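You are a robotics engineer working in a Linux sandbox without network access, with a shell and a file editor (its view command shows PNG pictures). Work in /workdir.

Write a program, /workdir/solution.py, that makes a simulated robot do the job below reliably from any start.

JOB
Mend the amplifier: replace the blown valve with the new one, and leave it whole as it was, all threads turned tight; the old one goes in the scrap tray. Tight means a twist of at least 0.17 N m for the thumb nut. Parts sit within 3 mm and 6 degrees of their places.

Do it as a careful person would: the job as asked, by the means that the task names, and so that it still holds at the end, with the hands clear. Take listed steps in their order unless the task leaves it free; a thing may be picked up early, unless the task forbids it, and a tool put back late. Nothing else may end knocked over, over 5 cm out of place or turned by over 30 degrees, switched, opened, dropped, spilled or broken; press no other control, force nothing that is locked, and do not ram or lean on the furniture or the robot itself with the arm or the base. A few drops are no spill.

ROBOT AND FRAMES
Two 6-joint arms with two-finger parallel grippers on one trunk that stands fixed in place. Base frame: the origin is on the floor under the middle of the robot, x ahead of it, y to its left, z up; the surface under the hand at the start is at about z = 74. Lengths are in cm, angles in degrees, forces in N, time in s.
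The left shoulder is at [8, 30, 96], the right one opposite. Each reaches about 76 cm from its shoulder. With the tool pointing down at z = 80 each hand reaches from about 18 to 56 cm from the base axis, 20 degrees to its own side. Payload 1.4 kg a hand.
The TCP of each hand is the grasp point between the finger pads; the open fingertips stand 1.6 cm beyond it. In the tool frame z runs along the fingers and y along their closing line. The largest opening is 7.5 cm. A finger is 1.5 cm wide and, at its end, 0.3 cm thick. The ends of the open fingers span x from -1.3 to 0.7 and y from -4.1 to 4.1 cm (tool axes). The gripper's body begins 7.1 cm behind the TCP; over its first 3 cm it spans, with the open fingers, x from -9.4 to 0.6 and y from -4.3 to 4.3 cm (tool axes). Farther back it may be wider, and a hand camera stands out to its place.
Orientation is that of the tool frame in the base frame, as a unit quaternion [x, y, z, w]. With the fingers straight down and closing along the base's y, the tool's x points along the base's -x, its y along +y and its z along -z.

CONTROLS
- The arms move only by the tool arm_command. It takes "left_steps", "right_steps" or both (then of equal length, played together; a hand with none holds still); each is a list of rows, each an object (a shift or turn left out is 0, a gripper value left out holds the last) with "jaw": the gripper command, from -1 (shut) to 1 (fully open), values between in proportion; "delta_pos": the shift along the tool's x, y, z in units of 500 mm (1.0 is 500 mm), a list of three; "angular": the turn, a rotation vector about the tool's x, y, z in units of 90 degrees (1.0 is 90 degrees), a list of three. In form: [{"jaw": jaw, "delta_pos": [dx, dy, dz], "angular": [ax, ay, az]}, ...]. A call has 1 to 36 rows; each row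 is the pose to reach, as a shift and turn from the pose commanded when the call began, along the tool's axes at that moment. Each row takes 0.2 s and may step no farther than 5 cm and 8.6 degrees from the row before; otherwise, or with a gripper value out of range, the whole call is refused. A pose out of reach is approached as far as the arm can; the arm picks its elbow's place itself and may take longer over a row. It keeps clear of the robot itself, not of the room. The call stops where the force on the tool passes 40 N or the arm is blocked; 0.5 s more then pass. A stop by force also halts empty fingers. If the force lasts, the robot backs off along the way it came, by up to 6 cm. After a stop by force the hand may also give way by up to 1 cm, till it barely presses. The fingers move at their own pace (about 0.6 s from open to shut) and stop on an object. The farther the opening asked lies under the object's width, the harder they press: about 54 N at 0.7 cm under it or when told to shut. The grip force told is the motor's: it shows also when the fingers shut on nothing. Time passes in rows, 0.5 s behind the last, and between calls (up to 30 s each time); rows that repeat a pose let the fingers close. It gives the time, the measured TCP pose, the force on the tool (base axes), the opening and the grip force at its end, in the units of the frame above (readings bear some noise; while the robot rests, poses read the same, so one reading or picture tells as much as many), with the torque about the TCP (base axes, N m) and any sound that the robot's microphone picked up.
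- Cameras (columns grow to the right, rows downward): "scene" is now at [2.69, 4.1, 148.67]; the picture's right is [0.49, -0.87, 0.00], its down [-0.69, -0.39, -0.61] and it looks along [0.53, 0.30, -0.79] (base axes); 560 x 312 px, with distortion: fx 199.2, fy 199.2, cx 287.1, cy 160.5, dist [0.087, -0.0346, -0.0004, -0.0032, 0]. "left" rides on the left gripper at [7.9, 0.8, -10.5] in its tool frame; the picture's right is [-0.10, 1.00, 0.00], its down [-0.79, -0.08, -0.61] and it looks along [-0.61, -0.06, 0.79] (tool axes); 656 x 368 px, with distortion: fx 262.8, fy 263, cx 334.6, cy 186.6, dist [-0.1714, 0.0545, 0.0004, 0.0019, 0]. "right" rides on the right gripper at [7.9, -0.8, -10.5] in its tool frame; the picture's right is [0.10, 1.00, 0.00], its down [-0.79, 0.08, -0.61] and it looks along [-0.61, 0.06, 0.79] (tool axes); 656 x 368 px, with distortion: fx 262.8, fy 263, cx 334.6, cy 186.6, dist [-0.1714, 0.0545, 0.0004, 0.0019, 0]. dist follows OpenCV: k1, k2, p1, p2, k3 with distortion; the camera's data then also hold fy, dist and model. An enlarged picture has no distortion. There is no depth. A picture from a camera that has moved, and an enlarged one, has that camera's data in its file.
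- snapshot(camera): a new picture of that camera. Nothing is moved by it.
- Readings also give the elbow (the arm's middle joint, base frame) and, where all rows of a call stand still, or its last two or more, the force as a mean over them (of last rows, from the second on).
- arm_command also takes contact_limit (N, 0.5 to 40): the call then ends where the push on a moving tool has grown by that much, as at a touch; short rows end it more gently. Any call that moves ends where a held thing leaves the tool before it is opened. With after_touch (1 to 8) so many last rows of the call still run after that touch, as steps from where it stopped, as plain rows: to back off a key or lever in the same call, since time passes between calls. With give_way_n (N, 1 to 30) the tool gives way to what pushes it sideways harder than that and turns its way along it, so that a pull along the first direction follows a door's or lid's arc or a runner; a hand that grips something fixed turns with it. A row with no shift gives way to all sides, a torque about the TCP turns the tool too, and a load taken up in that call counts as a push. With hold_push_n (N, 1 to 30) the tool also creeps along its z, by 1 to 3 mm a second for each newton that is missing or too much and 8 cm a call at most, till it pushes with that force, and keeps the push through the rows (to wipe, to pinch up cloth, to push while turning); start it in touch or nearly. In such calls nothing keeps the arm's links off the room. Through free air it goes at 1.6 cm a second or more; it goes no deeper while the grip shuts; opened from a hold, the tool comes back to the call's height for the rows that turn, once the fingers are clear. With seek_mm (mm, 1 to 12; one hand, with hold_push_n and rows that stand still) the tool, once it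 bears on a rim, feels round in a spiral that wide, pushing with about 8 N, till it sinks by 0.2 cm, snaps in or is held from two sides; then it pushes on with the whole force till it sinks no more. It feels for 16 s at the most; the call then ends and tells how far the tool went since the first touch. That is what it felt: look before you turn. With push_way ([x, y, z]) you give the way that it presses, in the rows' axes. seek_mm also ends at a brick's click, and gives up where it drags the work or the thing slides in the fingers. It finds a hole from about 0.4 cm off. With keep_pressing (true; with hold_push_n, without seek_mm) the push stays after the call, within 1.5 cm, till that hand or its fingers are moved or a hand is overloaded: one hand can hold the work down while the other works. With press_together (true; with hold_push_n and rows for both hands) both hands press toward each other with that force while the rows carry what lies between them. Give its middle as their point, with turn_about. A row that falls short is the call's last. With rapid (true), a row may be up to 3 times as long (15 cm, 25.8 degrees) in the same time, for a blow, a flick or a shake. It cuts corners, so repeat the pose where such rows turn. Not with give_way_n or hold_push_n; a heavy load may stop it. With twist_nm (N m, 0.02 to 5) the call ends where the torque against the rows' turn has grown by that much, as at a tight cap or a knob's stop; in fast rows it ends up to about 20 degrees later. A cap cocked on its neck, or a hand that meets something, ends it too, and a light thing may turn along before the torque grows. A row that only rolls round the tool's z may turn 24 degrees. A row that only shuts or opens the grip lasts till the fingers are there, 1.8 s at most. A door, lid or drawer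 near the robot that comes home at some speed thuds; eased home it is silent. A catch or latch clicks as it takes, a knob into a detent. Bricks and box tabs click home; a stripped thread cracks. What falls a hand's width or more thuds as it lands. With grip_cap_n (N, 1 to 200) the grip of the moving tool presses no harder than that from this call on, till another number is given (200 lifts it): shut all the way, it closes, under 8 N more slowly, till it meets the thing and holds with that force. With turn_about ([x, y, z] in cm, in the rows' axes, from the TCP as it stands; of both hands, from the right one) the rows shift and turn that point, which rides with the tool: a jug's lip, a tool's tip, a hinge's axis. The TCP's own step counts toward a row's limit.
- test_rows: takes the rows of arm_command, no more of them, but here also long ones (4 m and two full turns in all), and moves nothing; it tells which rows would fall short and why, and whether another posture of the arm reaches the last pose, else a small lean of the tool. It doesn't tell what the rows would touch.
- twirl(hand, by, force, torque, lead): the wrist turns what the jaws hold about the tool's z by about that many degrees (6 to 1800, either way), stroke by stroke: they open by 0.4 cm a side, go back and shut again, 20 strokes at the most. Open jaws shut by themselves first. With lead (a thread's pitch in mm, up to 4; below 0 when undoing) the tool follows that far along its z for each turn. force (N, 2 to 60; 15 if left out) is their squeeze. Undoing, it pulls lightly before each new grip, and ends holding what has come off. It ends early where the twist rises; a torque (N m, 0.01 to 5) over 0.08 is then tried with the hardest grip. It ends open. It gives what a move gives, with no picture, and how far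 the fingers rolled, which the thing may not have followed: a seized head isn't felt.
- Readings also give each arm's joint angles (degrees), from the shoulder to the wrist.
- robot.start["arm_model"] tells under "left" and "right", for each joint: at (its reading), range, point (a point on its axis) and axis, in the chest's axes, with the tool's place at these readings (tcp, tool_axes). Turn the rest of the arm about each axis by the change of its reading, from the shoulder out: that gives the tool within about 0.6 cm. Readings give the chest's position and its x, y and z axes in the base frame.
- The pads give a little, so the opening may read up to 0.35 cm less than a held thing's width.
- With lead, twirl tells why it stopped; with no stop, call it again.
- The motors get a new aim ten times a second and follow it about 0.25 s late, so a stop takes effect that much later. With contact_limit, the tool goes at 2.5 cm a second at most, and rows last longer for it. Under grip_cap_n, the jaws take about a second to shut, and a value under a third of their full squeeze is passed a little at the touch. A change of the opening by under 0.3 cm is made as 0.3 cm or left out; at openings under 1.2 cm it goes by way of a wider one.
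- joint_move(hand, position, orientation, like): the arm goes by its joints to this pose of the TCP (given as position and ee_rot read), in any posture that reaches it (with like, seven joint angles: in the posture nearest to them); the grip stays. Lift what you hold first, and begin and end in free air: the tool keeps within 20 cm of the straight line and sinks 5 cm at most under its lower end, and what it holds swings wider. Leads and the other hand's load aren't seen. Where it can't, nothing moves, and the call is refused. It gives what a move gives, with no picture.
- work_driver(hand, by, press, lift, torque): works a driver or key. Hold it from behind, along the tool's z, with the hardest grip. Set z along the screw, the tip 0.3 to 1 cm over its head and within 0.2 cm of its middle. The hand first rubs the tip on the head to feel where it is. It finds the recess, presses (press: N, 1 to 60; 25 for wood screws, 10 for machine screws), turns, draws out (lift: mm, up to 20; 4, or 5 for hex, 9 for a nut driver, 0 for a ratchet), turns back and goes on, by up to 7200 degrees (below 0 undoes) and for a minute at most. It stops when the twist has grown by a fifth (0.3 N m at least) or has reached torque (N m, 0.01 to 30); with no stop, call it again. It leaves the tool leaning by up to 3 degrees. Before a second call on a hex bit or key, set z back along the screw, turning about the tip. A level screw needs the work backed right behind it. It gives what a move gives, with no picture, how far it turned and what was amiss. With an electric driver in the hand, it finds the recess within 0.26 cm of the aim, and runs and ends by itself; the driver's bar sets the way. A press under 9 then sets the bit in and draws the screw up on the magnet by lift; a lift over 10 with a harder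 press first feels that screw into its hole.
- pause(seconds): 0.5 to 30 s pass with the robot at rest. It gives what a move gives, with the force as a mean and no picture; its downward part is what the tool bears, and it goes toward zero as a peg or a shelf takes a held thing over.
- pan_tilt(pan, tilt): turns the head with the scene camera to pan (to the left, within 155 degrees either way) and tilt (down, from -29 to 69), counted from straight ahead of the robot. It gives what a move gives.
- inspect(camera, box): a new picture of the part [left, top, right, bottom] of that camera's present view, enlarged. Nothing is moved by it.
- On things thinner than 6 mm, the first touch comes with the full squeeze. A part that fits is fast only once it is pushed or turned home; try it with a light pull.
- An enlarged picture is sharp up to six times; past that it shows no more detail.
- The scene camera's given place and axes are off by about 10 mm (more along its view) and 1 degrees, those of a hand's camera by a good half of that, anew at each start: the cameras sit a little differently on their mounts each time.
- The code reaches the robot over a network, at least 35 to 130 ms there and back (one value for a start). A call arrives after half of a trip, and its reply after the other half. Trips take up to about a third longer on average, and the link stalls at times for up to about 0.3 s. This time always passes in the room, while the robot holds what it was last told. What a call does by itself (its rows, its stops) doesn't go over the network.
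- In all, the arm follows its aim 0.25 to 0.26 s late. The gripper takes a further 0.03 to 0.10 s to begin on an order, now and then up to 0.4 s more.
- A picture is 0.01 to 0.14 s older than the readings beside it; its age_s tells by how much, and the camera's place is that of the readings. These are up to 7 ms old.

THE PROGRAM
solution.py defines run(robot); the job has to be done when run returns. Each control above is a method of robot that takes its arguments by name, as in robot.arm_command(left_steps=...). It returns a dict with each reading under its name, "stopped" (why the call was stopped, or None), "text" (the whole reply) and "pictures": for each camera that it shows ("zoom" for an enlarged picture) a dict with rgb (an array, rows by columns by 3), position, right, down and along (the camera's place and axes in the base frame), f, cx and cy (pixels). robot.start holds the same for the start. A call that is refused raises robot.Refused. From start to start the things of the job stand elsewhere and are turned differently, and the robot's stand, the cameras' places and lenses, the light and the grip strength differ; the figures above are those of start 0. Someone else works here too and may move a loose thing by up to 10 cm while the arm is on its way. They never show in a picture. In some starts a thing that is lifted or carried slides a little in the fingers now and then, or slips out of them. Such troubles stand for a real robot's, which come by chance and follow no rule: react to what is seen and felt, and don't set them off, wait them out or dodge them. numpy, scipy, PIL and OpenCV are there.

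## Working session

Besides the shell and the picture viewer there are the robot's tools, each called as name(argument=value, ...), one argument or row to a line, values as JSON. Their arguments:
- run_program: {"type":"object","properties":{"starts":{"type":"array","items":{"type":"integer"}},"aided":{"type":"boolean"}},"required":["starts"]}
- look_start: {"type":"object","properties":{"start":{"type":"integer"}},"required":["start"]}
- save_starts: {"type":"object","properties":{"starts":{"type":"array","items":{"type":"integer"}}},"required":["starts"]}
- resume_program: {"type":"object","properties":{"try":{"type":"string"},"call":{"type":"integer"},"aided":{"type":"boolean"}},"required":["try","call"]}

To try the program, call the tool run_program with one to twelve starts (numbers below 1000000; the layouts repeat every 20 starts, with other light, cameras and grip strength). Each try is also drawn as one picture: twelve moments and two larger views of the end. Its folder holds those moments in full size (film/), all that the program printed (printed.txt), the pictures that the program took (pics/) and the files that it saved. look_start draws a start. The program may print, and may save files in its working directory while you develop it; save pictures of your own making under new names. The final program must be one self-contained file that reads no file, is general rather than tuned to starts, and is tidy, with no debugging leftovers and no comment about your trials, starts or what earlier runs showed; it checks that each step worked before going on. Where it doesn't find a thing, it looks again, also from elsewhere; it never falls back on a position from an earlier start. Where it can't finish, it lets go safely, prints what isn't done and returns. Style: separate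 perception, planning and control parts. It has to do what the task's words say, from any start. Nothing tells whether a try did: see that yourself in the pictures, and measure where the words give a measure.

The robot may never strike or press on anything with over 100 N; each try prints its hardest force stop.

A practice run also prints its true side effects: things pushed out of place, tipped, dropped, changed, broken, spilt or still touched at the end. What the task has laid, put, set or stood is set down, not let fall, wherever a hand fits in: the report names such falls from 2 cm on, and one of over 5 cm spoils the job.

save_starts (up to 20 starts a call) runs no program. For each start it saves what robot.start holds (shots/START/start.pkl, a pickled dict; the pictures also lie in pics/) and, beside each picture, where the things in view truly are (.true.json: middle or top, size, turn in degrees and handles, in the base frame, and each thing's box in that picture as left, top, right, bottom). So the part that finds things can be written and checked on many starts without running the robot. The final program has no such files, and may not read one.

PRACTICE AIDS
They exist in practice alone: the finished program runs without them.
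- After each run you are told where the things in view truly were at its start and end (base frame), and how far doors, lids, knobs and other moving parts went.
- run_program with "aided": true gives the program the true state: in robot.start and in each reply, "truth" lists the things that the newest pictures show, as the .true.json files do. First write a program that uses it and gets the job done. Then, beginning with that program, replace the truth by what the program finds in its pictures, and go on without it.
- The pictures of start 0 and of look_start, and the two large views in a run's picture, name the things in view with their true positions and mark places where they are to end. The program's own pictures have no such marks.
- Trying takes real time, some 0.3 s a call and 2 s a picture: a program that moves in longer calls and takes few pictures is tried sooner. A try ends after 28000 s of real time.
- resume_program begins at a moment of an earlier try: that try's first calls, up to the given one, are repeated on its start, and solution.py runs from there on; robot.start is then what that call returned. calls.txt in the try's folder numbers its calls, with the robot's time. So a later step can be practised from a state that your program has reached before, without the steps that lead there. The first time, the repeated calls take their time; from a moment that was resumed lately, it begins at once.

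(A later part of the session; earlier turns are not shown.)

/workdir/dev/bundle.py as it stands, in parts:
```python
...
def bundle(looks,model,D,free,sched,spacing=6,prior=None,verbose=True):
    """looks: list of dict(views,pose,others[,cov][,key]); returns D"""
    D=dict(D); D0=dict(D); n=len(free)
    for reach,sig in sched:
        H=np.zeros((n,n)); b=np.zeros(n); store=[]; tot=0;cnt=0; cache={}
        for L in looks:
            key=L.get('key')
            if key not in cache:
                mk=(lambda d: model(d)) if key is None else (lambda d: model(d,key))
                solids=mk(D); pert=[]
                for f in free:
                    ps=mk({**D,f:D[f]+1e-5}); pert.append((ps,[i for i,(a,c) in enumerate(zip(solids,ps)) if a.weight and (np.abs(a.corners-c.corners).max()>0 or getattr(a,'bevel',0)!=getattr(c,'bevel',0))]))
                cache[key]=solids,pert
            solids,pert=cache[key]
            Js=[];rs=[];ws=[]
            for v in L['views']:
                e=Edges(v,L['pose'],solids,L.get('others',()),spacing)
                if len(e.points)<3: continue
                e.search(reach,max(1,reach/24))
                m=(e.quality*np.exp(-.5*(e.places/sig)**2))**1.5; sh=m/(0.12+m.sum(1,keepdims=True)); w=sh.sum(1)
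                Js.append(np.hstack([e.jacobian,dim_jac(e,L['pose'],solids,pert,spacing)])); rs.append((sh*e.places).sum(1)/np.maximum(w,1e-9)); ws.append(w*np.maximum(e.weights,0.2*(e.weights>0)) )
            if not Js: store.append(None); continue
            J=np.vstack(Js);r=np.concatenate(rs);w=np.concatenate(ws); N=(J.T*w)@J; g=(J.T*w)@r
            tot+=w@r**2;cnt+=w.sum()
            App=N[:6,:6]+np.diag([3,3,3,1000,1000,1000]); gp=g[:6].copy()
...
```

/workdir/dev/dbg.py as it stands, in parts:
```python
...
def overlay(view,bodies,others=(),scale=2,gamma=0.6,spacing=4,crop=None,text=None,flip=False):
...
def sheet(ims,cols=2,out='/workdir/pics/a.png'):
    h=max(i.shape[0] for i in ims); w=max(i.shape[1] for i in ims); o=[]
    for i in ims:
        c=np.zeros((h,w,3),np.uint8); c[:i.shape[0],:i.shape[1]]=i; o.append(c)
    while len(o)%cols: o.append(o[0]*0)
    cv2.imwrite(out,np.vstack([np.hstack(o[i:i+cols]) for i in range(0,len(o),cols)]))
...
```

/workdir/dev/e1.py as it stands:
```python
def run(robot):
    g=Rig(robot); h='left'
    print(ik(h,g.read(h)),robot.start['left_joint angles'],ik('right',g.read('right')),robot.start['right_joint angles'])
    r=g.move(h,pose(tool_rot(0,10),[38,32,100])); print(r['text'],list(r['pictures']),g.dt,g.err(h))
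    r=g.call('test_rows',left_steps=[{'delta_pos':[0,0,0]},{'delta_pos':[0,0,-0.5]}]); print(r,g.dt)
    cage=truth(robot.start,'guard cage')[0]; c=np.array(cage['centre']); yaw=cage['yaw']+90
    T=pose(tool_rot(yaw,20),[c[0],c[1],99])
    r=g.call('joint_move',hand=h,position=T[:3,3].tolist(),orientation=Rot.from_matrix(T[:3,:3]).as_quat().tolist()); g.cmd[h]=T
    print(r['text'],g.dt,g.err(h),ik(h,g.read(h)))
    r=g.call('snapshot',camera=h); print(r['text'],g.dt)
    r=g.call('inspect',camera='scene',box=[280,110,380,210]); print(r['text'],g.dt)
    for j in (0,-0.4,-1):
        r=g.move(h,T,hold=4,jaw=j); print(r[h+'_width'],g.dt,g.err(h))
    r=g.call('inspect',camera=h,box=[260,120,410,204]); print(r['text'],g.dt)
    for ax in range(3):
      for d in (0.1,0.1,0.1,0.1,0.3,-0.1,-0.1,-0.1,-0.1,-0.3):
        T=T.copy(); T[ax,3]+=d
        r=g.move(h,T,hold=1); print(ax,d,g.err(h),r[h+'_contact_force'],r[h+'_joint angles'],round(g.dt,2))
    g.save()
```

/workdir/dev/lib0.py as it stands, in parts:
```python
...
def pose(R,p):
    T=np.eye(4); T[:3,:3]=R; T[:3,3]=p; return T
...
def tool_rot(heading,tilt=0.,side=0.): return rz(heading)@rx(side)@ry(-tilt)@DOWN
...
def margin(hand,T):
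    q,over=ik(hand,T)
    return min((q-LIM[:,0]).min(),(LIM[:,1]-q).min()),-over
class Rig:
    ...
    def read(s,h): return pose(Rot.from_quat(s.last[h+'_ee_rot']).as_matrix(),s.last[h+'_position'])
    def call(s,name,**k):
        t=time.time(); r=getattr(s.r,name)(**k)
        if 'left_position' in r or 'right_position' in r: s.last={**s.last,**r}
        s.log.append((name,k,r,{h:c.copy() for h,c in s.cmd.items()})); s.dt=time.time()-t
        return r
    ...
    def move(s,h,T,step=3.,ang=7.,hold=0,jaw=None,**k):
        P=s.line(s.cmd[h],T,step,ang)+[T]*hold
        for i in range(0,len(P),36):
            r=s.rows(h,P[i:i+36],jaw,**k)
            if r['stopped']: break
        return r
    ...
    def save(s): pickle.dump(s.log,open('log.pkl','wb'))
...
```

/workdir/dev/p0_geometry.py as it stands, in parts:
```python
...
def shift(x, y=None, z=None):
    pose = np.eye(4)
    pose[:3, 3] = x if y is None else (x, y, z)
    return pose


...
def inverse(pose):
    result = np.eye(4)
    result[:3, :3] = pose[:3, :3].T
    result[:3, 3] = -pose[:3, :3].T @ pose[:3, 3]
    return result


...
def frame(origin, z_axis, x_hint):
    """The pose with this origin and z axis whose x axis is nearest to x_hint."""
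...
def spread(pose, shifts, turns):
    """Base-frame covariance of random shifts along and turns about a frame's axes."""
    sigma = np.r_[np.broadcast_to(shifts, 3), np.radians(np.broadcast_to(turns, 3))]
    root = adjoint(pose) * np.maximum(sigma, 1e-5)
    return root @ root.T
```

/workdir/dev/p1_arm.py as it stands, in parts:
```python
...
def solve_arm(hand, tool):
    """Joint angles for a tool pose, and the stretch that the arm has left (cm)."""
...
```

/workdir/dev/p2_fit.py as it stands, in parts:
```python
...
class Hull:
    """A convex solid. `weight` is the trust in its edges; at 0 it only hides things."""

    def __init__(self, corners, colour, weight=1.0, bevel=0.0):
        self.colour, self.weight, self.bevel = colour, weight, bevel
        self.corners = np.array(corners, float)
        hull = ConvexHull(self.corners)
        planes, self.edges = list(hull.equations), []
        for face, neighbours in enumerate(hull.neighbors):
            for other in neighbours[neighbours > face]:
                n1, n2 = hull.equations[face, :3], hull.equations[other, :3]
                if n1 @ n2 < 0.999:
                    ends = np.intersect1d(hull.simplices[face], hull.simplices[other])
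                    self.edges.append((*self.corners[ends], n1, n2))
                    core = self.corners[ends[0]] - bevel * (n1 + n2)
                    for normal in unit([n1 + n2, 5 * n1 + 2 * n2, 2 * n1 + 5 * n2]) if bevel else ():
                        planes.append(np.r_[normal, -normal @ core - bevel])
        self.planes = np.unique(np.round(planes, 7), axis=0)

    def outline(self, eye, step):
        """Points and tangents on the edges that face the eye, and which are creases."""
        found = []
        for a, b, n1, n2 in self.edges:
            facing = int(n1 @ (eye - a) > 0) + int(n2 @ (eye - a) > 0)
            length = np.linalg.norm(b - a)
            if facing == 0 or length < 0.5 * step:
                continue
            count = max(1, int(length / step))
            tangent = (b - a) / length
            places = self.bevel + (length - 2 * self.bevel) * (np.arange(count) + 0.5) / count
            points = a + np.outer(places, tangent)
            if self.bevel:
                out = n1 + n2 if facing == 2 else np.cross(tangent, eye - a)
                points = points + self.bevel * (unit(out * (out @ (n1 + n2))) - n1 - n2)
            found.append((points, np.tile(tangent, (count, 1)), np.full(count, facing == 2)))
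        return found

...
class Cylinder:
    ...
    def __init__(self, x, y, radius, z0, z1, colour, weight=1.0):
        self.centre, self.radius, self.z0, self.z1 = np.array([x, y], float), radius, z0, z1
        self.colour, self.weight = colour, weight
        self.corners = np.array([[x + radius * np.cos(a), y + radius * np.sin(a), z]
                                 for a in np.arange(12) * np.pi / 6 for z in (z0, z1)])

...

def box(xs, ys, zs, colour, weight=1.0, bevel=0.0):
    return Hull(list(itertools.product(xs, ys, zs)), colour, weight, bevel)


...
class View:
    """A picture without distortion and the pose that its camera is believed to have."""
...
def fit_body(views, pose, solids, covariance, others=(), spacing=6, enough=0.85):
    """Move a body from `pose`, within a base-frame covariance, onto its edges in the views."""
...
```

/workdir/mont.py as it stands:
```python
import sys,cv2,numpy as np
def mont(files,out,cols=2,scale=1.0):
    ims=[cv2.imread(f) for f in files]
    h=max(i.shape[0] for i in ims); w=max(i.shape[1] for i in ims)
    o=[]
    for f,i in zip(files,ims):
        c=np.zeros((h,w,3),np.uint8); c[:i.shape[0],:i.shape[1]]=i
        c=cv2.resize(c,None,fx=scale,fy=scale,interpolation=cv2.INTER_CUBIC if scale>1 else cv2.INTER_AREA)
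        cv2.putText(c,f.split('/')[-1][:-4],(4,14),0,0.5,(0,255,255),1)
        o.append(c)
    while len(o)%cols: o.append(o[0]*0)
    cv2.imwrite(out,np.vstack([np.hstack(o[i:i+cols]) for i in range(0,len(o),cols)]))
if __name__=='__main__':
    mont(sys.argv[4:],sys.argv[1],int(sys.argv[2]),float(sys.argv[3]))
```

```bash
cd /workdir/dev; cat > e3.py <<'E'
def run(robot):
    g=Rig(robot); h='left'; o='right'
    g.move(h,pose(tool_rot(0,10),[38,32,100]))
    g.move(h,pose(tool_rot(-20,30),[40,22,104]))
    P=np.array([50,0,102.])
    g.move(h,pose(tool_rot(-60,60),P),jaw=-1,hold=3)
    g.move(o,pose(tool_rot(0,20),[36,-28,100]))
    R=tool_rot(33.4,52); cam=P-25*np.array([.87,.5,0])+[0,0,5]
    T=pose(R,cam-R@[7.9,-.76,-10.5]); print(margin(o,T))
    g.move(o,T,hold=1)
    g.call('inspect',camera=o,box=[0,0,656,368]); g.call('inspect',camera=o,box=[220,80,480,226])
    for j in (1,0,-.5):
        g.move(h,g.cmd[h],hold=4,jaw=j); g.call('inspect',camera=h,box=[170,120,500,305])
    g.move(h,g.cmd[h],hold=4,jaw=1)
    g.call('inspect',camera=o,box=[220,80,480,226])
    g.move(h,pose(tool_rot(-60,90),P+[0,0,4]),hold=3)
    g.call('inspect',camera=o,box=[0,0,656,368])
    g.call('pan_tilt',pan=0,tilt=50)
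    g.call('inspect',camera='scene',box=[220,90,340,170])
    g.save()
E
cat lib0.py e3.py > ../solution.py
```

```text
(no output)
```

run_program(
  starts=[0],
)

```text
start 0: the program ran to its end; ended at 23 s after 19 calls; force stops 0; side effects: none; picture: runs/006_start0/film.png
truly, at the start (base frame, cm): valve amplifier middle [47.5, 13.7, 82.6], turned -83.0 degrees; guard cage middle [43.8, 13.2, 85.7], turned -83.0 degrees; new valve middle [65.1, 4.6, 75.5], turned -152.0 degrees; valve shield middle [43.7, 13.2, 83.8], turned -83.0 degrees; thumb nut middle [43.0, 20.0, 90.6], turned -83.0 degrees; thumb nut middle [44.5, 6.5, 90.6], turned -83.0 degrees; scrap tray top [50.8, -8.6, 74.4], turned -76.0 degrees; transistor middle [49.7, -35.0, 74.7], turned -90.0 degrees; transistor middle [43.7, -41.2, 74.7], turned -90.0 degrees; yellow potentiometer middle [49.7, -41.2, 75.7], turned -90.0 degrees; white jack socket middle [55.7, -34.8, 74.7], turned -90.0 degrees; pedal battery middle [42.7, -48.2, 74.8], turned -90.0 degrees; black jack socket middle [61.7, -35.2, 74.7], turned -90.0 degrees; circuit board middle [54.2, -48.2, 75.6], turned -90.0 degrees; parts rest middle [54.2, -48.2, 74.6], turned -90.0 degrees; scrap tray middle [50.8, -8.6, 75.5], turned 104.0 degrees
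truly, at the end (base frame, cm): valve amplifier middle [47.5, 13.7, 82.6], turned -83.0 degrees; guard cage middle [43.8, 13.2, 85.7], turned -83.0 degrees; new valve middle [65.1, 4.6, 75.5], turned -152.0 degrees; valve shield middle [43.7, 13.2, 83.8], turned -83.0 degrees; thumb nut middle [43.0, 20.0, 90.6], turned -83.0 degrees; thumb nut middle [44.5, 6.5, 90.6], turned -83.0 degrees; scrap tray top [50.8, -8.6, 74.4], turned -76.0 degrees; scrap tray middle [50.8, -8.6, 75.5], turned 104.0 degrees; valve stand middle [61.7, -10.2, 74.9], turned -90.0 degrees; leaflet middle [83.2, 22.3, 87.3], turned -86.0 degrees
(np.float64(57.48075853517143), np.float64(14.402270234727766))
```

```bash
cd /workdir; R=$(ls -d runs/* | tail -1); echo $R; python3 mont.py pics/a.png 2 1.2 $(ls $R/pics/*zoom.png | sed -n '1p;2p;5p;6p;7p;8p'); python3 -c "
import cv2,numpy as np
i=cv2.imread('pics/a.png'); cv2.imwrite('pics/a.png',(255*(i/255.)**.6).astype(np.uint8))"
```

```text
runs/006_start0
```

View /workdir/pics/a.png

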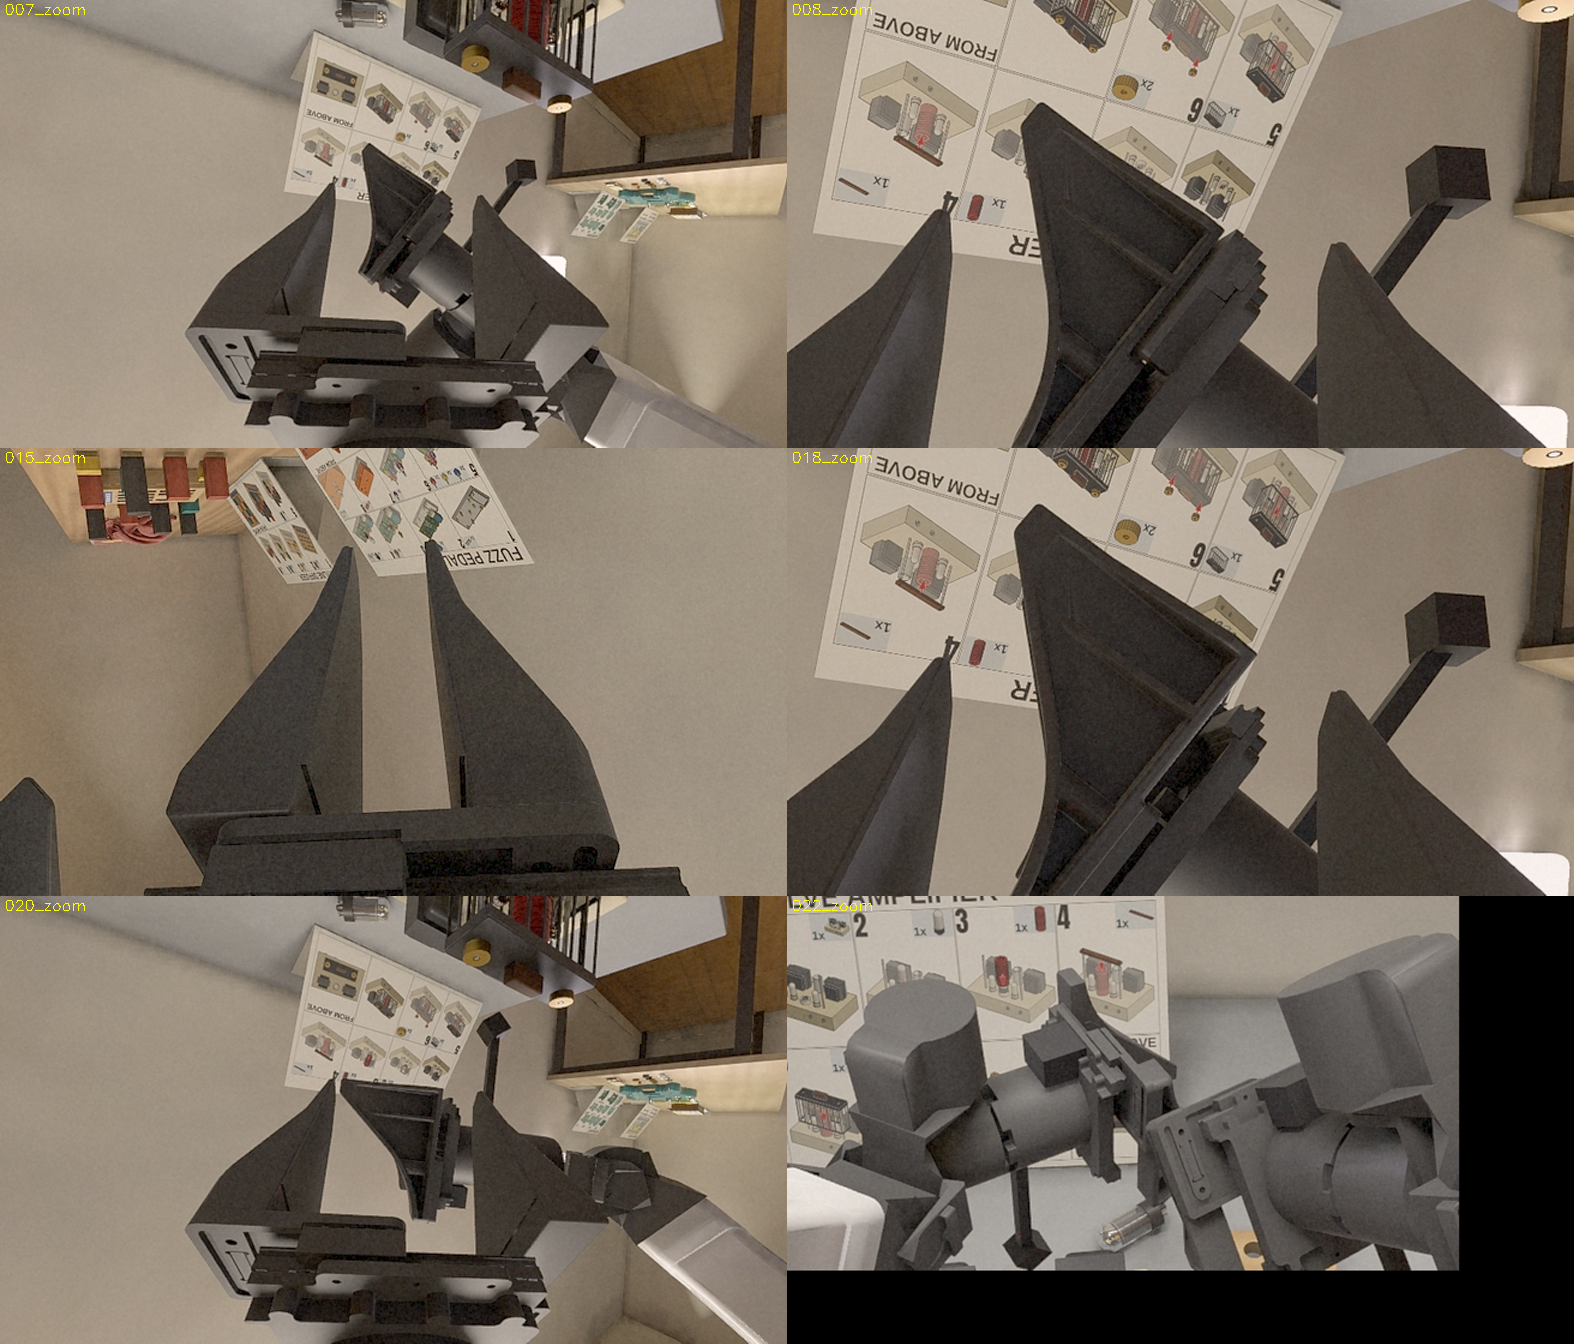

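```bash
cd /workdir/dev; cat > m2.py <<'E'
DF=dict(x1=0.6,z1=1.6,x2=-0.4,z2=1.6,zk=-1.0,xk=0.65,bk=-2.1,zb=-5.5,xb=0.7,bb=-5.2,t0=0.25,t1=0.65,t2=2.3,gap=0.0,ok=0.65,ob=0.7,o1=0.6)
def fingers(D,width):
    g=type('o',(),D); S=[]
    for s in (-1,1):
        def P(x,t,z): return (x,s*(width/2+g.gap+t),z)
        tip=[P(g.x1,0,g.z1),P(g.x2,0,g.z2),P(g.x1,g.t0,g.z1),P(g.x2,g.t0,g.z2)]
        mid=[P(g.xk,0,g.zk),P(g.bk,0,g.zk),P(g.xk,g.t1,g.zk),P(g.bk,.3,g.zk)]
        base=[P(g.xb,0,g.zb),P(g.bb,0,g.zb),P(g.xb,g.t2,g.zb),P(g.bb,.3,g.zb)]
        S+=[Hull(tip+mid,'black',1),Hull(mid+base,'black',1)]
    S.append(box((-9.4,0.7),(-width/2-3,width/2+3),(-10,g.zb+.01),'black',0))
    return S
MOUNT={h:frame((7.92,.76*s,-10.5),(-.6087,-.0597*s,.7912),(-.0975*s,.9952,0)) for h,s in SIDE.items()}
def undist(p):
    K=np.array([[p['f'],0,p['cx']-.5],[0,p['fy'],p['cy']-.5],[0,0,1]]); N=K.copy(); N[1,1]=N[0,0]
    return {**p,'rgb':cv2.undistort(p['rgb'],K,np.array(p['dist']),None,N)}
def rd(r,h='left'):
    T=shift(r[h+'_position']); T[:3,:3]=Rotation.from_quat(r[h+'_ee_rot']).as_matrix(); return T
E
cat > t6.py <<'E'
for f in ('p0_geometry','p1_arm','p2_fit','dbg','m2','bundle'): exec(open(f+'.py').read())
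looks=[]
def add(views,w,pose,cov):
    F=fit_body(views,pose,fingers(DF,w),cov,spacing=4); 
    if F.support>.5: looks.append(dict(views=views,pose=F.pose,pose0=pose,cov=cov,key=w))
    return round(float(F.support),2)
log=pickle.load(open('../runs/006_start0/log.pkl','rb')); ins=[]
for n,k,r,c in log:
    if 'left_position' in r: last=r
    if n=='inspect': ins.append((r['pictures']['zoom'],last))
for it in range(2):
  looks=[];o=[]
  for i in (2,3,4): o.append(add([View(ins[i][0],MOUNT['left'])],ins[i][1]['left_width'],np.eye(4),spread(MOUNT['left'],.5,.5)))
  for i in (1,5): 
    T=rd(ins[i][1]); o.append(add([View(ins[i][0])],ins[i][1]['left_width'],T,spread(T,1.5,4)))
  o.append(add([View(ins[1][0],MOUNT['right'])],7.49,np.eye(4),spread(MOUNT['right'],.5,.5)))
  for s in range(20):
    r=pickle.load(open(f'../shots/{s}/start.pkl','rb'))
    for h in HANDS: o.append(add([View(undist(r['pictures'][h]),MOUNT[h])],7.49,np.eye(4),spread(MOUNT[h],.5,.5)))
  print(o)
  DF=bundle(looks,fingers,DF,['x1','z1','x2','z2','zk','xk','bk','xb','bb','t0','t1','t2','gap'],[(8,3),(8,2),(6,1.5),(4,1),(4,1),(4,1)],spacing=4,verbose=False)
E_=np.array([tw(inverse(l['views'][0].pose)@inverse(l['pose'])@l['views'][0].pose) for l in looks]); print(E_[:8]); print(E_[6:].mean(0),E_[6:].std(0))
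sheet([overlay(looks[i]['views'][0],[(looks[i]['pose'],fingers(DF,looks[i]['key']))],scale=1.3,spacing=6) for i in (0,2,3,4)])
E
time python3 t6.py
```

```text
[0.71, 0.77, 0.83, 0.76, 0.48, 0.63, 0.67, 0.75, 0.69, 0.57, 0.63, 0.74, 0.71, 0.7, 0.65, 0.68, 0.62, 0.51, 0.67, 0.72, 0.64, 0.74, 0.73, 0.72, 0.67, 0.58, 0.71, 0.67, 0.75, 0.57, 0.61, 0.6, 0.72, 0.72, 0.73, 0.73, 0.68, 0.76, 0.76, 0.79, 0.69, 0.61, 0.64, 0.77, 0.65, 0.51]
x1=0.705(0.059) z1=1.376(0.018) x2=-0.456(0.061) z2=1.312(0.020) zk=-0.787(0.015) xk=0.781(0.058) bk=-2.012(0.059) xb=1.364(0.058) bb=-5.050(0.067) t0=0.318(0.005) t1=0.547(0.005) t2=1.805(0.007) gap=-0.100(0.004)
[0.81, 0.79, 0.83, 0.71, 0.77, 0.72, 0.67, 0.82, 0.71, 0.63, 0.65, 0.78, 0.78, 0.77, 0.65, 0.78, 0.7, 0.56, 0.72, 0.77, 0.74, 0.79, 0.76, 0.84, 0.74, 0.69, 0.75, 0.72, 0.82, 0.67, 0.65, 0.69, 0.77, 0.83, 0.79, 0.81, 0.77, 0.79, 0.8, 0.83, 0.72, 0.68, 0.7, 0.85, 0.73, 0.6]
x1=0.678(0.058) z1=1.470(0.017) x2=-0.492(0.060) z2=1.372(0.019) zk=-0.700(0.014) xk=0.767(0.058) bk=-2.005(0.059) xb=1.395(0.057) bb=-5.186(0.064) t0=0.329(0.005) t1=0.546(0.005) t2=1.785(0.007) gap=-0.086(0.004)
[[   0.04    0.04   -0.77   -0.29    0.22   -0.16]
 [   0.1     0.38   -0.26    1.5     0.02    0.11]
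 [   0.18    0.61    0.79    3.46   -0.36    0.89]
 [  19.12 -114.07  -31.85  -55.29   14.47 -121.9 ]
 [  19.25 -114.6   -32.17  -56.92   11.77 -121.17]
 [  -0.1     0.24   -0.26   -0.51   -0.34    0.35]
 [   0.1     0.06   -0.68   -0.17    0.03   -0.08]
 [  -0.17    0.29   -0.24   -0.28   -0.06    0.16]]
[ 0.07 -0.11  0.12 -0.29  0.06  0.01] [0.31 0.26 0.61 0.36 0.4  0.35]
real	0m21.712s
user	0m21.989s
sys	0m0.832s
```

View /workdir/pics/a.png

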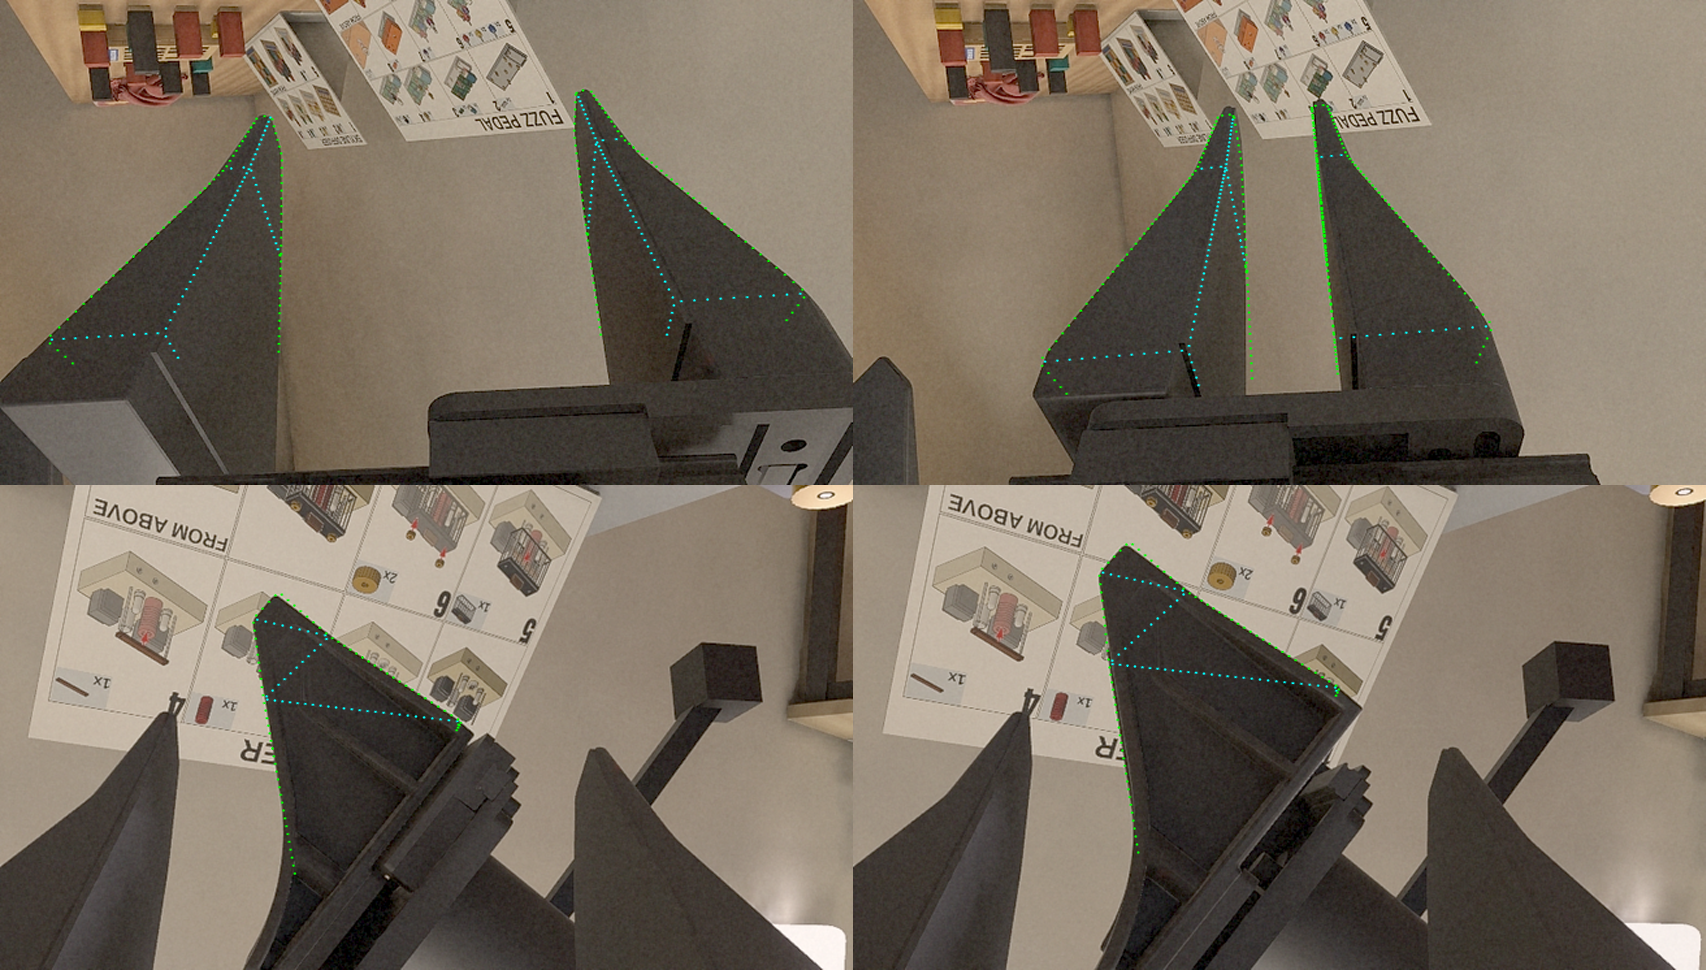

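```bash
cd /workdir/dev; python3 - <<'E'
s=open('bundle.py').read()
s=s.replace("""            key=L.get('key')
            if key not in cache:
""","""            for key in L.get('keys',[L.get('key')]):
              if key not in cache:
""").replace("""            solids,pert=cache[key]
""","").replace("""            for v in L['views']:
""","""            for v,key in zip(L['views'],L.get('keys',[L.get('key')]*9)):
                solids,pert=cache[key]
""")
open('bundle.py','w').write(s)
s=open('p2_fit.py').read()
s=s.replace("""    def __init__(self, corners, colour, weight=1.0, bevel=0.0):
        self.colour, self.weight, self.bevel = colour, weight, bevel
""","""    def __init__(self, corners, colour, weight=1.0, bevel=0.0, creases=True):
        self.colour, self.weight, self.bevel, self.creases = colour, weight, bevel, creases
""").replace("if facing == 0 or length < 0.5 * step:","if facing == 0 or (facing == 2 and not self.creases) or length < 0.5 * step:").replace("n1 @ n2 < 0.999:","n1 @ n2 < 0.999999:")
s=s.replace("""def box(xs, ys, zs, colour, weight=1.0, bevel=0.0):
    return Hull(list(itertools.product(xs, ys, zs)), colour, weight, bevel)""","""def box(xs, ys, zs, colour, weight=1.0, bevel=0.0, creases=True):
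    return Hull(list(itertools.product(xs, ys, zs)), colour, weight, bevel, creases)""")
open('p2_fit.py','w').write(s)
s=open('m2.py').read()
s=s.replace("P(g.xk,0,g.zk),P(g.bk,0,g.zk)","P(g.xk,g.p1,g.zk),P(g.bk,g.p1,g.zk)").replace("P(g.xb,0,g.zb),P(g.bb,0,g.zb)","P(g.xb,g.p2,g.zb),P(g.bb,g.p2,g.zb)").replace("P(g.bb,.3,g.zb)","P(g.bb,.5,g.zb)").replace("'black',1)","'black',1,creases=False)")
s+="DF.update(x1=.65,z1=1.55,x2=-.45,z2=1.55,zk=-.7,xk=.7,bk=-2.0,xb=.9,bb=-5.2,t0=.27,t1=.55,t2=1.85,gap=0,p1=.05,p2=.12,zb=-5.)\n"
open('m2.py','w').write(s)
s=open('t6.py').read()
s=s.replace("""  for i in (2,3,4): o.append(add([View(ins[i][0],MOUNT['left'])],ins[i][1]['left_width'],np.eye(4),spread(MOUNT['left'],.5,.5)))
""","""  o.append(add([View(ins[2][0],MOUNT['left'])],7.49,np.eye(4),spread(MOUNT['left'],.5,.5)))
  p4=[r['pictures']['zoom'] for n,k,r,c in pickle.load(open('../runs/004_start0/log.pkl','rb')) if n=='inspect'][1]
  looks[0].update(views=[View(ins[i][0],MOUNT['left']) for i in (2,3,4)]+[View(p4,MOUNT['left'])],keys=[ins[i][1]['left_width'] for i in (2,3,4)]+[0.])
  looks+=[dict(looks[0]) for _ in range(3)]
""").replace("'gap']","'gap','p1','p2']").replace("print(E_[:8]); print(E_[6:].mean(0),E_[6:].std(0))","print(E_[[0,6,7,8]]); print(E_[7:].mean(0),E_[7:].std(0)); print(looks[0]['keys']); pickle.dump(DF,open('DF.pkl','wb'))").replace("(4,1),(4,1),(4,1)]","(4,1),(4,1),(4,1),(4,1),(4,1),(4,1)]").replace("range(2)","range(3)").replace("  print(o)\n","  print(np.mean(o),min(o))\n")
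s=s[:s.index('sheet(')]+"sheet([overlay(v,[(looks[0]['pose'],fingers(DF,k))],scale=1.3,spacing=6) for v,k in zip(looks[0]['views'],looks[0]['keys'])])"
open('t6.py','w').write(s)
E
time python3 t6.py
```

```text
0.8245454545454546 0.61
x1=0.580(0.057) z1=1.559(0.058) x2=-0.575(0.059) z2=1.556(0.058) zk=-0.702(0.057) xk=0.623(0.056) bk=-2.513(0.057) xb=0.562(0.057) bb=-6.263(0.086) t0=0.309(0.004) t1=0.573(0.004) t2=2.405(0.027) gap=-0.014(0.003) p1=0.032(0.003) p2=0.364(0.010)
0.9072727272727273 0.66
x1=0.719(0.057) z1=1.371(0.057) x2=-0.477(0.058) z2=1.546(0.058) zk=-0.931(0.057) xk=0.664(0.056) bk=-2.710(0.057) xb=0.532(0.057) bb=-6.430(0.088) t0=0.216(0.003) t1=0.642(0.004) t2=2.464(0.028) gap=-0.041(0.003) p1=0.065(0.003) p2=0.437(0.013)
0.910681818181818 0.69
x1=0.721(0.057) z1=1.370(0.057) x2=-0.481(0.058) z2=1.546(0.058) zk=-0.968(0.057) xk=0.676(0.056) bk=-2.747(0.057) xb=0.536(0.057) bb=-6.422(0.087) t0=0.216(0.003) t1=0.645(0.004) t2=2.463(0.028) gap=-0.041(0.003) p1=0.068(0.003) p2=0.433(0.013)
[[ 0.18  0.08 -0.77 -0.27 -0.23 -0.5 ]
 [-0.25  0.41 -0.31 -0.08  0.21  0.49]
 [ 0.17  0.08 -0.73 -0.27 -0.17 -0.41]
 [-0.27  0.43 -0.28  0.13  0.27  0.52]]
[ 0.09 -0.03  0.08 -0.13  0.01 -0.01] [0.33 0.31 0.62 0.31 0.19 0.28]
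[7.49, 3.78, 1.87, 0.0]
real	0m35.525s
user	0m39.238s
sys	0m0.709s
```

View /workdir/pics/a.png

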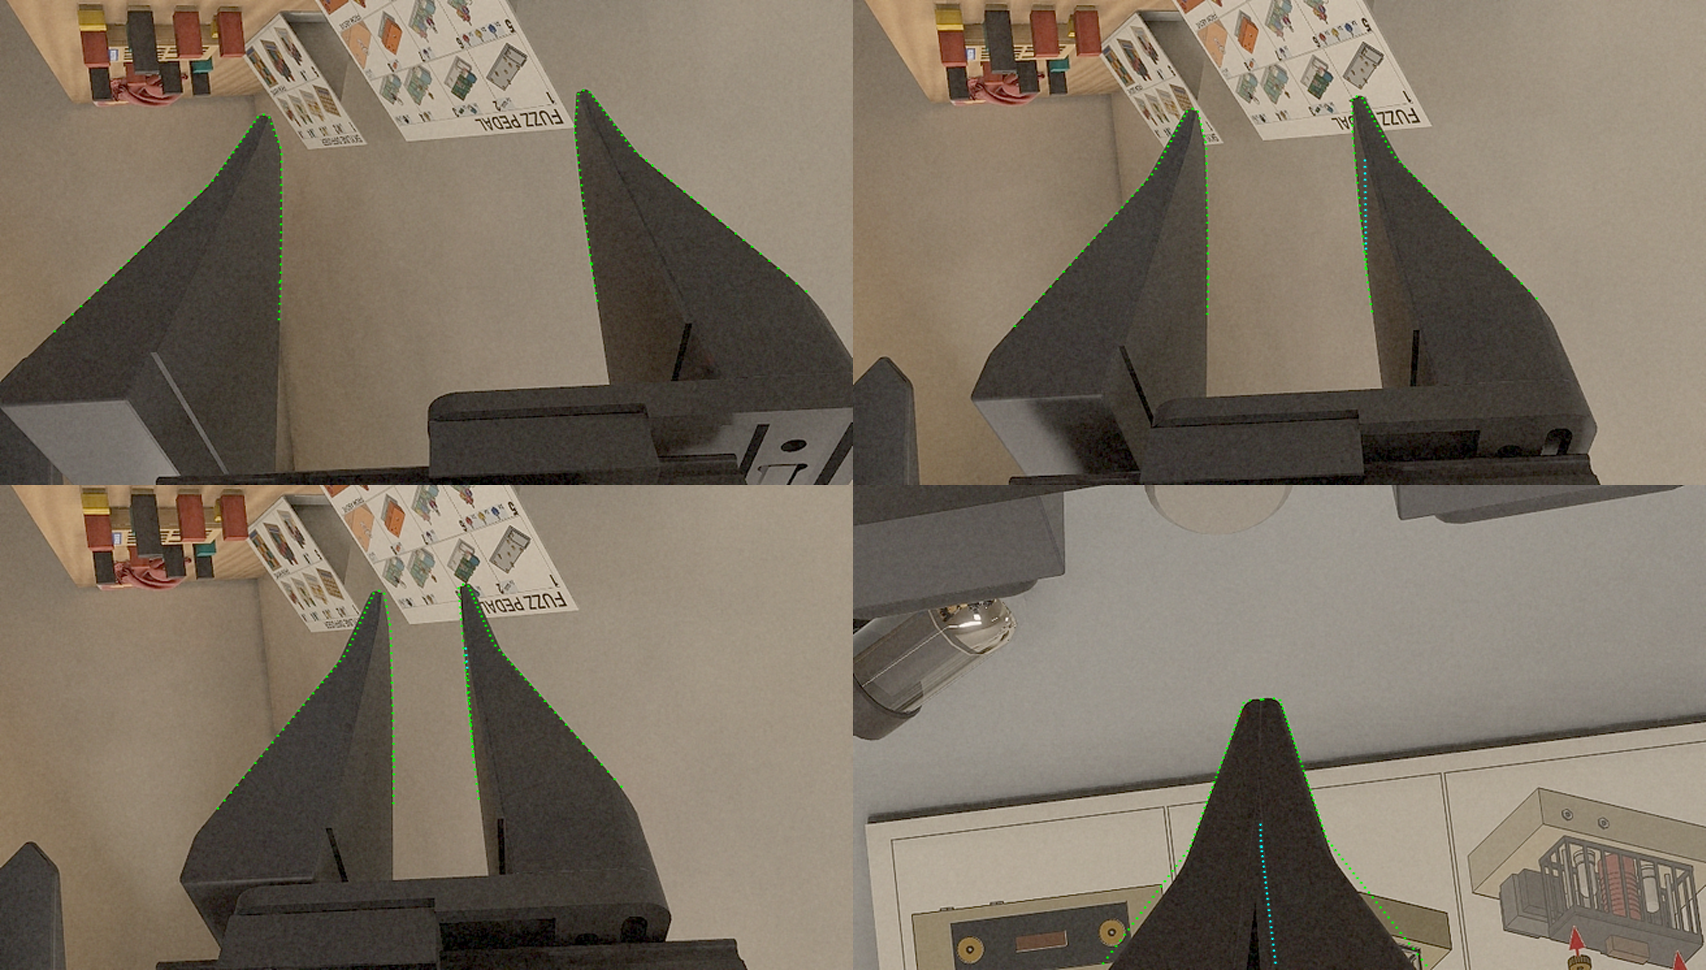

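```bash
cd /workdir/dev; cat > t7.py <<'E'
for f in ('p0_geometry','p1_arm','p2_fit','dbg','m2'): exec(open(f+'.py').read())
log=pickle.load(open('../runs/004_start0/log.pkl','rb')); prev=None
for n,k,r,c in log[8:]:
    if n=='arm_command':
        qc=solve_arm('left',c['left'])[0]; q=solve_arm('left',rd(r))[0]
        if prev is not None: print('dcmd',qc-prev[0],'dq',q-prev[1],'lag',qc-q)
        prev=qc,q
log=pickle.load(open('../runs/005_start0/log.pkl','rb')); prev=None; X=[]
for n,k,r,c in log[1:70]:
    if n=='arm_command':
        qc=solve_arm('left',c['left'])[0]; q=solve_arm('left',rd(r))[0]
        if prev is not None: X.append(np.r_[np.sign(qc-prev[0]),qc-q])
        prev=qc,q
X=np.array(X)
for j in range(6): print(j,[ (X[X[:,j]==s,6+j].mean().round(2),X[X[:,j]==s,6+j].std().round(2)) for s in (-1,1)])
E
python3 t7.py | sed 's/np.float64//g'
```

```text
dcmd [ 0.06  0.23 -0.32  0.09 -0.02  0.06] dq [0. 0. 0. 0. 0. 0.] lag [ 0.15  0.33 -0.38  0.09  0.15  0.04]
dcmd [ 0.06  0.23 -0.32  0.09 -0.02  0.06] dq [ 0.05 -0.03 -0.15  0.01 -0.06  0.06] lag [ 0.16  0.58 -0.56  0.17  0.2   0.04]
dcmd [ 0.06  0.23 -0.33  0.09 -0.02  0.06] dq [ 0.03  0.25 -0.39  0.04  0.06 -0.07] lag [ 0.19  0.56 -0.5   0.21  0.12  0.17]
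dcmd [ 0.06  0.23 -0.33  0.09 -0.02  0.06] dq [ 0.15  0.4  -0.57  0.14 -0.05  0.15] lag [ 0.1   0.39 -0.26  0.16  0.15  0.08]
dcmd [ 0.18  0.69 -1.    0.28 -0.05  0.17] dq [ 0.16  0.41 -0.71  0.11 -0.07  0.04] lag [ 0.12  0.67 -0.55  0.33  0.17  0.21]
dcmd [-0.06 -0.23  0.34 -0.09  0.02 -0.06] dq [-0.04  0.01 -0.02  0.01  0.01 -0.04] lag [ 0.1   0.42 -0.19  0.22  0.17  0.2 ]
dcmd [-0.06 -0.23  0.33 -0.09  0.02 -0.06] dq [-0.03  0.05  0.24  0.05  0.12 -0.16] lag [ 0.08  0.14 -0.11  0.08  0.07  0.3 ]
dcmd [-0.06 -0.23  0.33 -0.09  0.02 -0.06] dq [-0.15 -0.09  0.44 -0.09  0.01  0.06] lag [ 0.17  0.   -0.21  0.08  0.08  0.18]
dcmd [-0.06 -0.23  0.33 -0.09  0.02 -0.06] dq [ 0.12 -0.08  0.42 -0.2   0.02  0.11] lag [-0.   -0.14 -0.3   0.19  0.08  0.02]
dcmd [-0.18 -0.68  0.97 -0.26  0.05 -0.18] dq [-0.15 -0.66  1.04 -0.25 -0.03 -0.04] lag [-0.04 -0.17 -0.37  0.18  0.17 -0.11]
dcmd [ 0.13 -0.11  0.17 -0.07 -0.04  0.13] dq [ 0.13 -0.05  0.03  0.01 -0.02  0.01] lag [-0.04 -0.23 -0.24  0.09  0.15 -0.  ]
dcmd [ 0.13 -0.11  0.16 -0.07 -0.04  0.13] dq [ 0.07 -0.03  0.05 -0.02 -0.01 -0.04] lag [ 0.02 -0.31 -0.12  0.04  0.12  0.17]
dcmd [ 0.13 -0.11  0.16 -0.07 -0.04  0.13] dq [0. 0. 0. 0. 0. 0.] lag [ 0.15 -0.42  0.04 -0.04  0.08  0.29]
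dcmd [ 0.13 -0.11  0.16 -0.07 -0.04  0.13] dq [ 0.12 -0.28  0.21 -0.07  0.03  0.13] lag [ 0.16 -0.25 -0.01 -0.03  0.02  0.29]
dcmd [ 0.39 -0.33  0.48 -0.21 -0.12  0.38] dq [ 0.28 -0.2   0.19  0.07  0.14  0.18] lag [ 0.28 -0.38  0.27 -0.32 -0.24  0.5 ]
dcmd [-0.13  0.11 -0.16  0.07  0.04 -0.13] dq [-0.02 -0.05  0.14 -0.15 -0.11  0.09] lag [ 0.16 -0.22 -0.02 -0.1  -0.09  0.28]
dcmd [-0.13  0.11 -0.16  0.07  0.04 -0.13] dq [0. 0. 0. 0. 0. 0.] lag [ 0.03 -0.11 -0.18 -0.03 -0.05  0.16]
dcmd [-0.13  0.11 -0.16  0.07  0.04 -0.13] dq [-0.08 -0.04  0.08 -0.08 -0.08 -0.09] lag [-0.02  0.04 -0.43  0.12  0.07  0.12]
dcmd [-0.13  0.11 -0.16  0.07  0.04 -0.13] dq [-0.05  0.01 -0.01  0.   -0.    0.07] lag [-0.1   0.14 -0.57  0.19  0.11 -0.08]
dcmd [-0.39  0.34 -0.49  0.22  0.12 -0.38] dq [-0.36  0.1  -0.43 -0.    0.07 -0.43] lag [-0.13  0.38 -0.63  0.42  0.15 -0.02]
dcmd [ 0.    0.03 -0.27  0.24  0.    0.  ] dq [ 0.04 -0.02 -0.42  0.27 -0.06  0.05] lag [-0.17  0.43 -0.49  0.39  0.21 -0.07]
dcmd [ 0.    0.03 -0.28  0.24  0.    0.  ] dq [-0.03  0.13 -0.22  0.26  0.06 -0.04] lag [-0.14  0.34 -0.54  0.38  0.15 -0.03]
dcmd [ 0.    0.03 -0.28  0.24  0.    0.  ] dq [ 0.07 -0.14 -0.03  0.   -0.07  0.07] lag [-0.21  0.51 -0.8   0.62  0.22 -0.1 ]
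dcmd [ 0.    0.04 -0.28  0.24  0.    0.  ] dq [-0.05  0.07 -0.46  0.4   0.01 -0.04] lag [-0.16  0.48 -0.61  0.46  0.21 -0.06]
dcmd [ 0.    0.11 -0.85  0.74  0.    0.  ] dq [-0.01  0.03 -0.73  0.64  0.17  0.01] lag [-0.15  0.57 -0.73  0.55  0.04 -0.07]
dcmd [ 0.   -0.04  0.29 -0.25  0.    0.  ] dq [0. 0. 0. 0. 0. 0.] lag [-0.15  0.53 -0.45  0.31  0.04 -0.07]
dcmd [ 0.   -0.04  0.28 -0.25  0.    0.  ] dq [-0.06  0.02 -0.03  0.02  0.02 -0.06] lag [-0.09  0.47 -0.13  0.04  0.03 -0.01]
dcmd [ 0.   -0.04  0.28 -0.25  0.    0.  ] dq [ 0.03  0.    0.18 -0.19 -0.01  0.02] lag [-0.12  0.43 -0.03 -0.02  0.03 -0.04]
dcmd [ 0.   -0.04  0.28 -0.24  0.    0.  ] dq [ 0.05  0.04  0.41 -0.24 -0.13  0.02] lag [-0.17  0.35 -0.16 -0.02  0.16 -0.06]
dcmd [ 0.   -0.1   0.83 -0.73  0.    0.  ] dq [ 0.04  0.03  0.79 -0.72 -0.06  0.02] lag [-0.2   0.23 -0.12 -0.03  0.22 -0.08]
0 [((-0.06), (0.13)), ((0.21), (0.17))]
1 [((-0.05), (0.32)), ((0.41), (0.19))]
2 [((-0.33), (0.4)), ((-0.11), (0.29))]
3 [((0.05), (0.34)), ((0.35), (0.3))]
4 [((-0.45), (0.13)), ((0.13), (0.21))]
5 [((-0.13), (0.18)), ((0.35), (0.19))]
```

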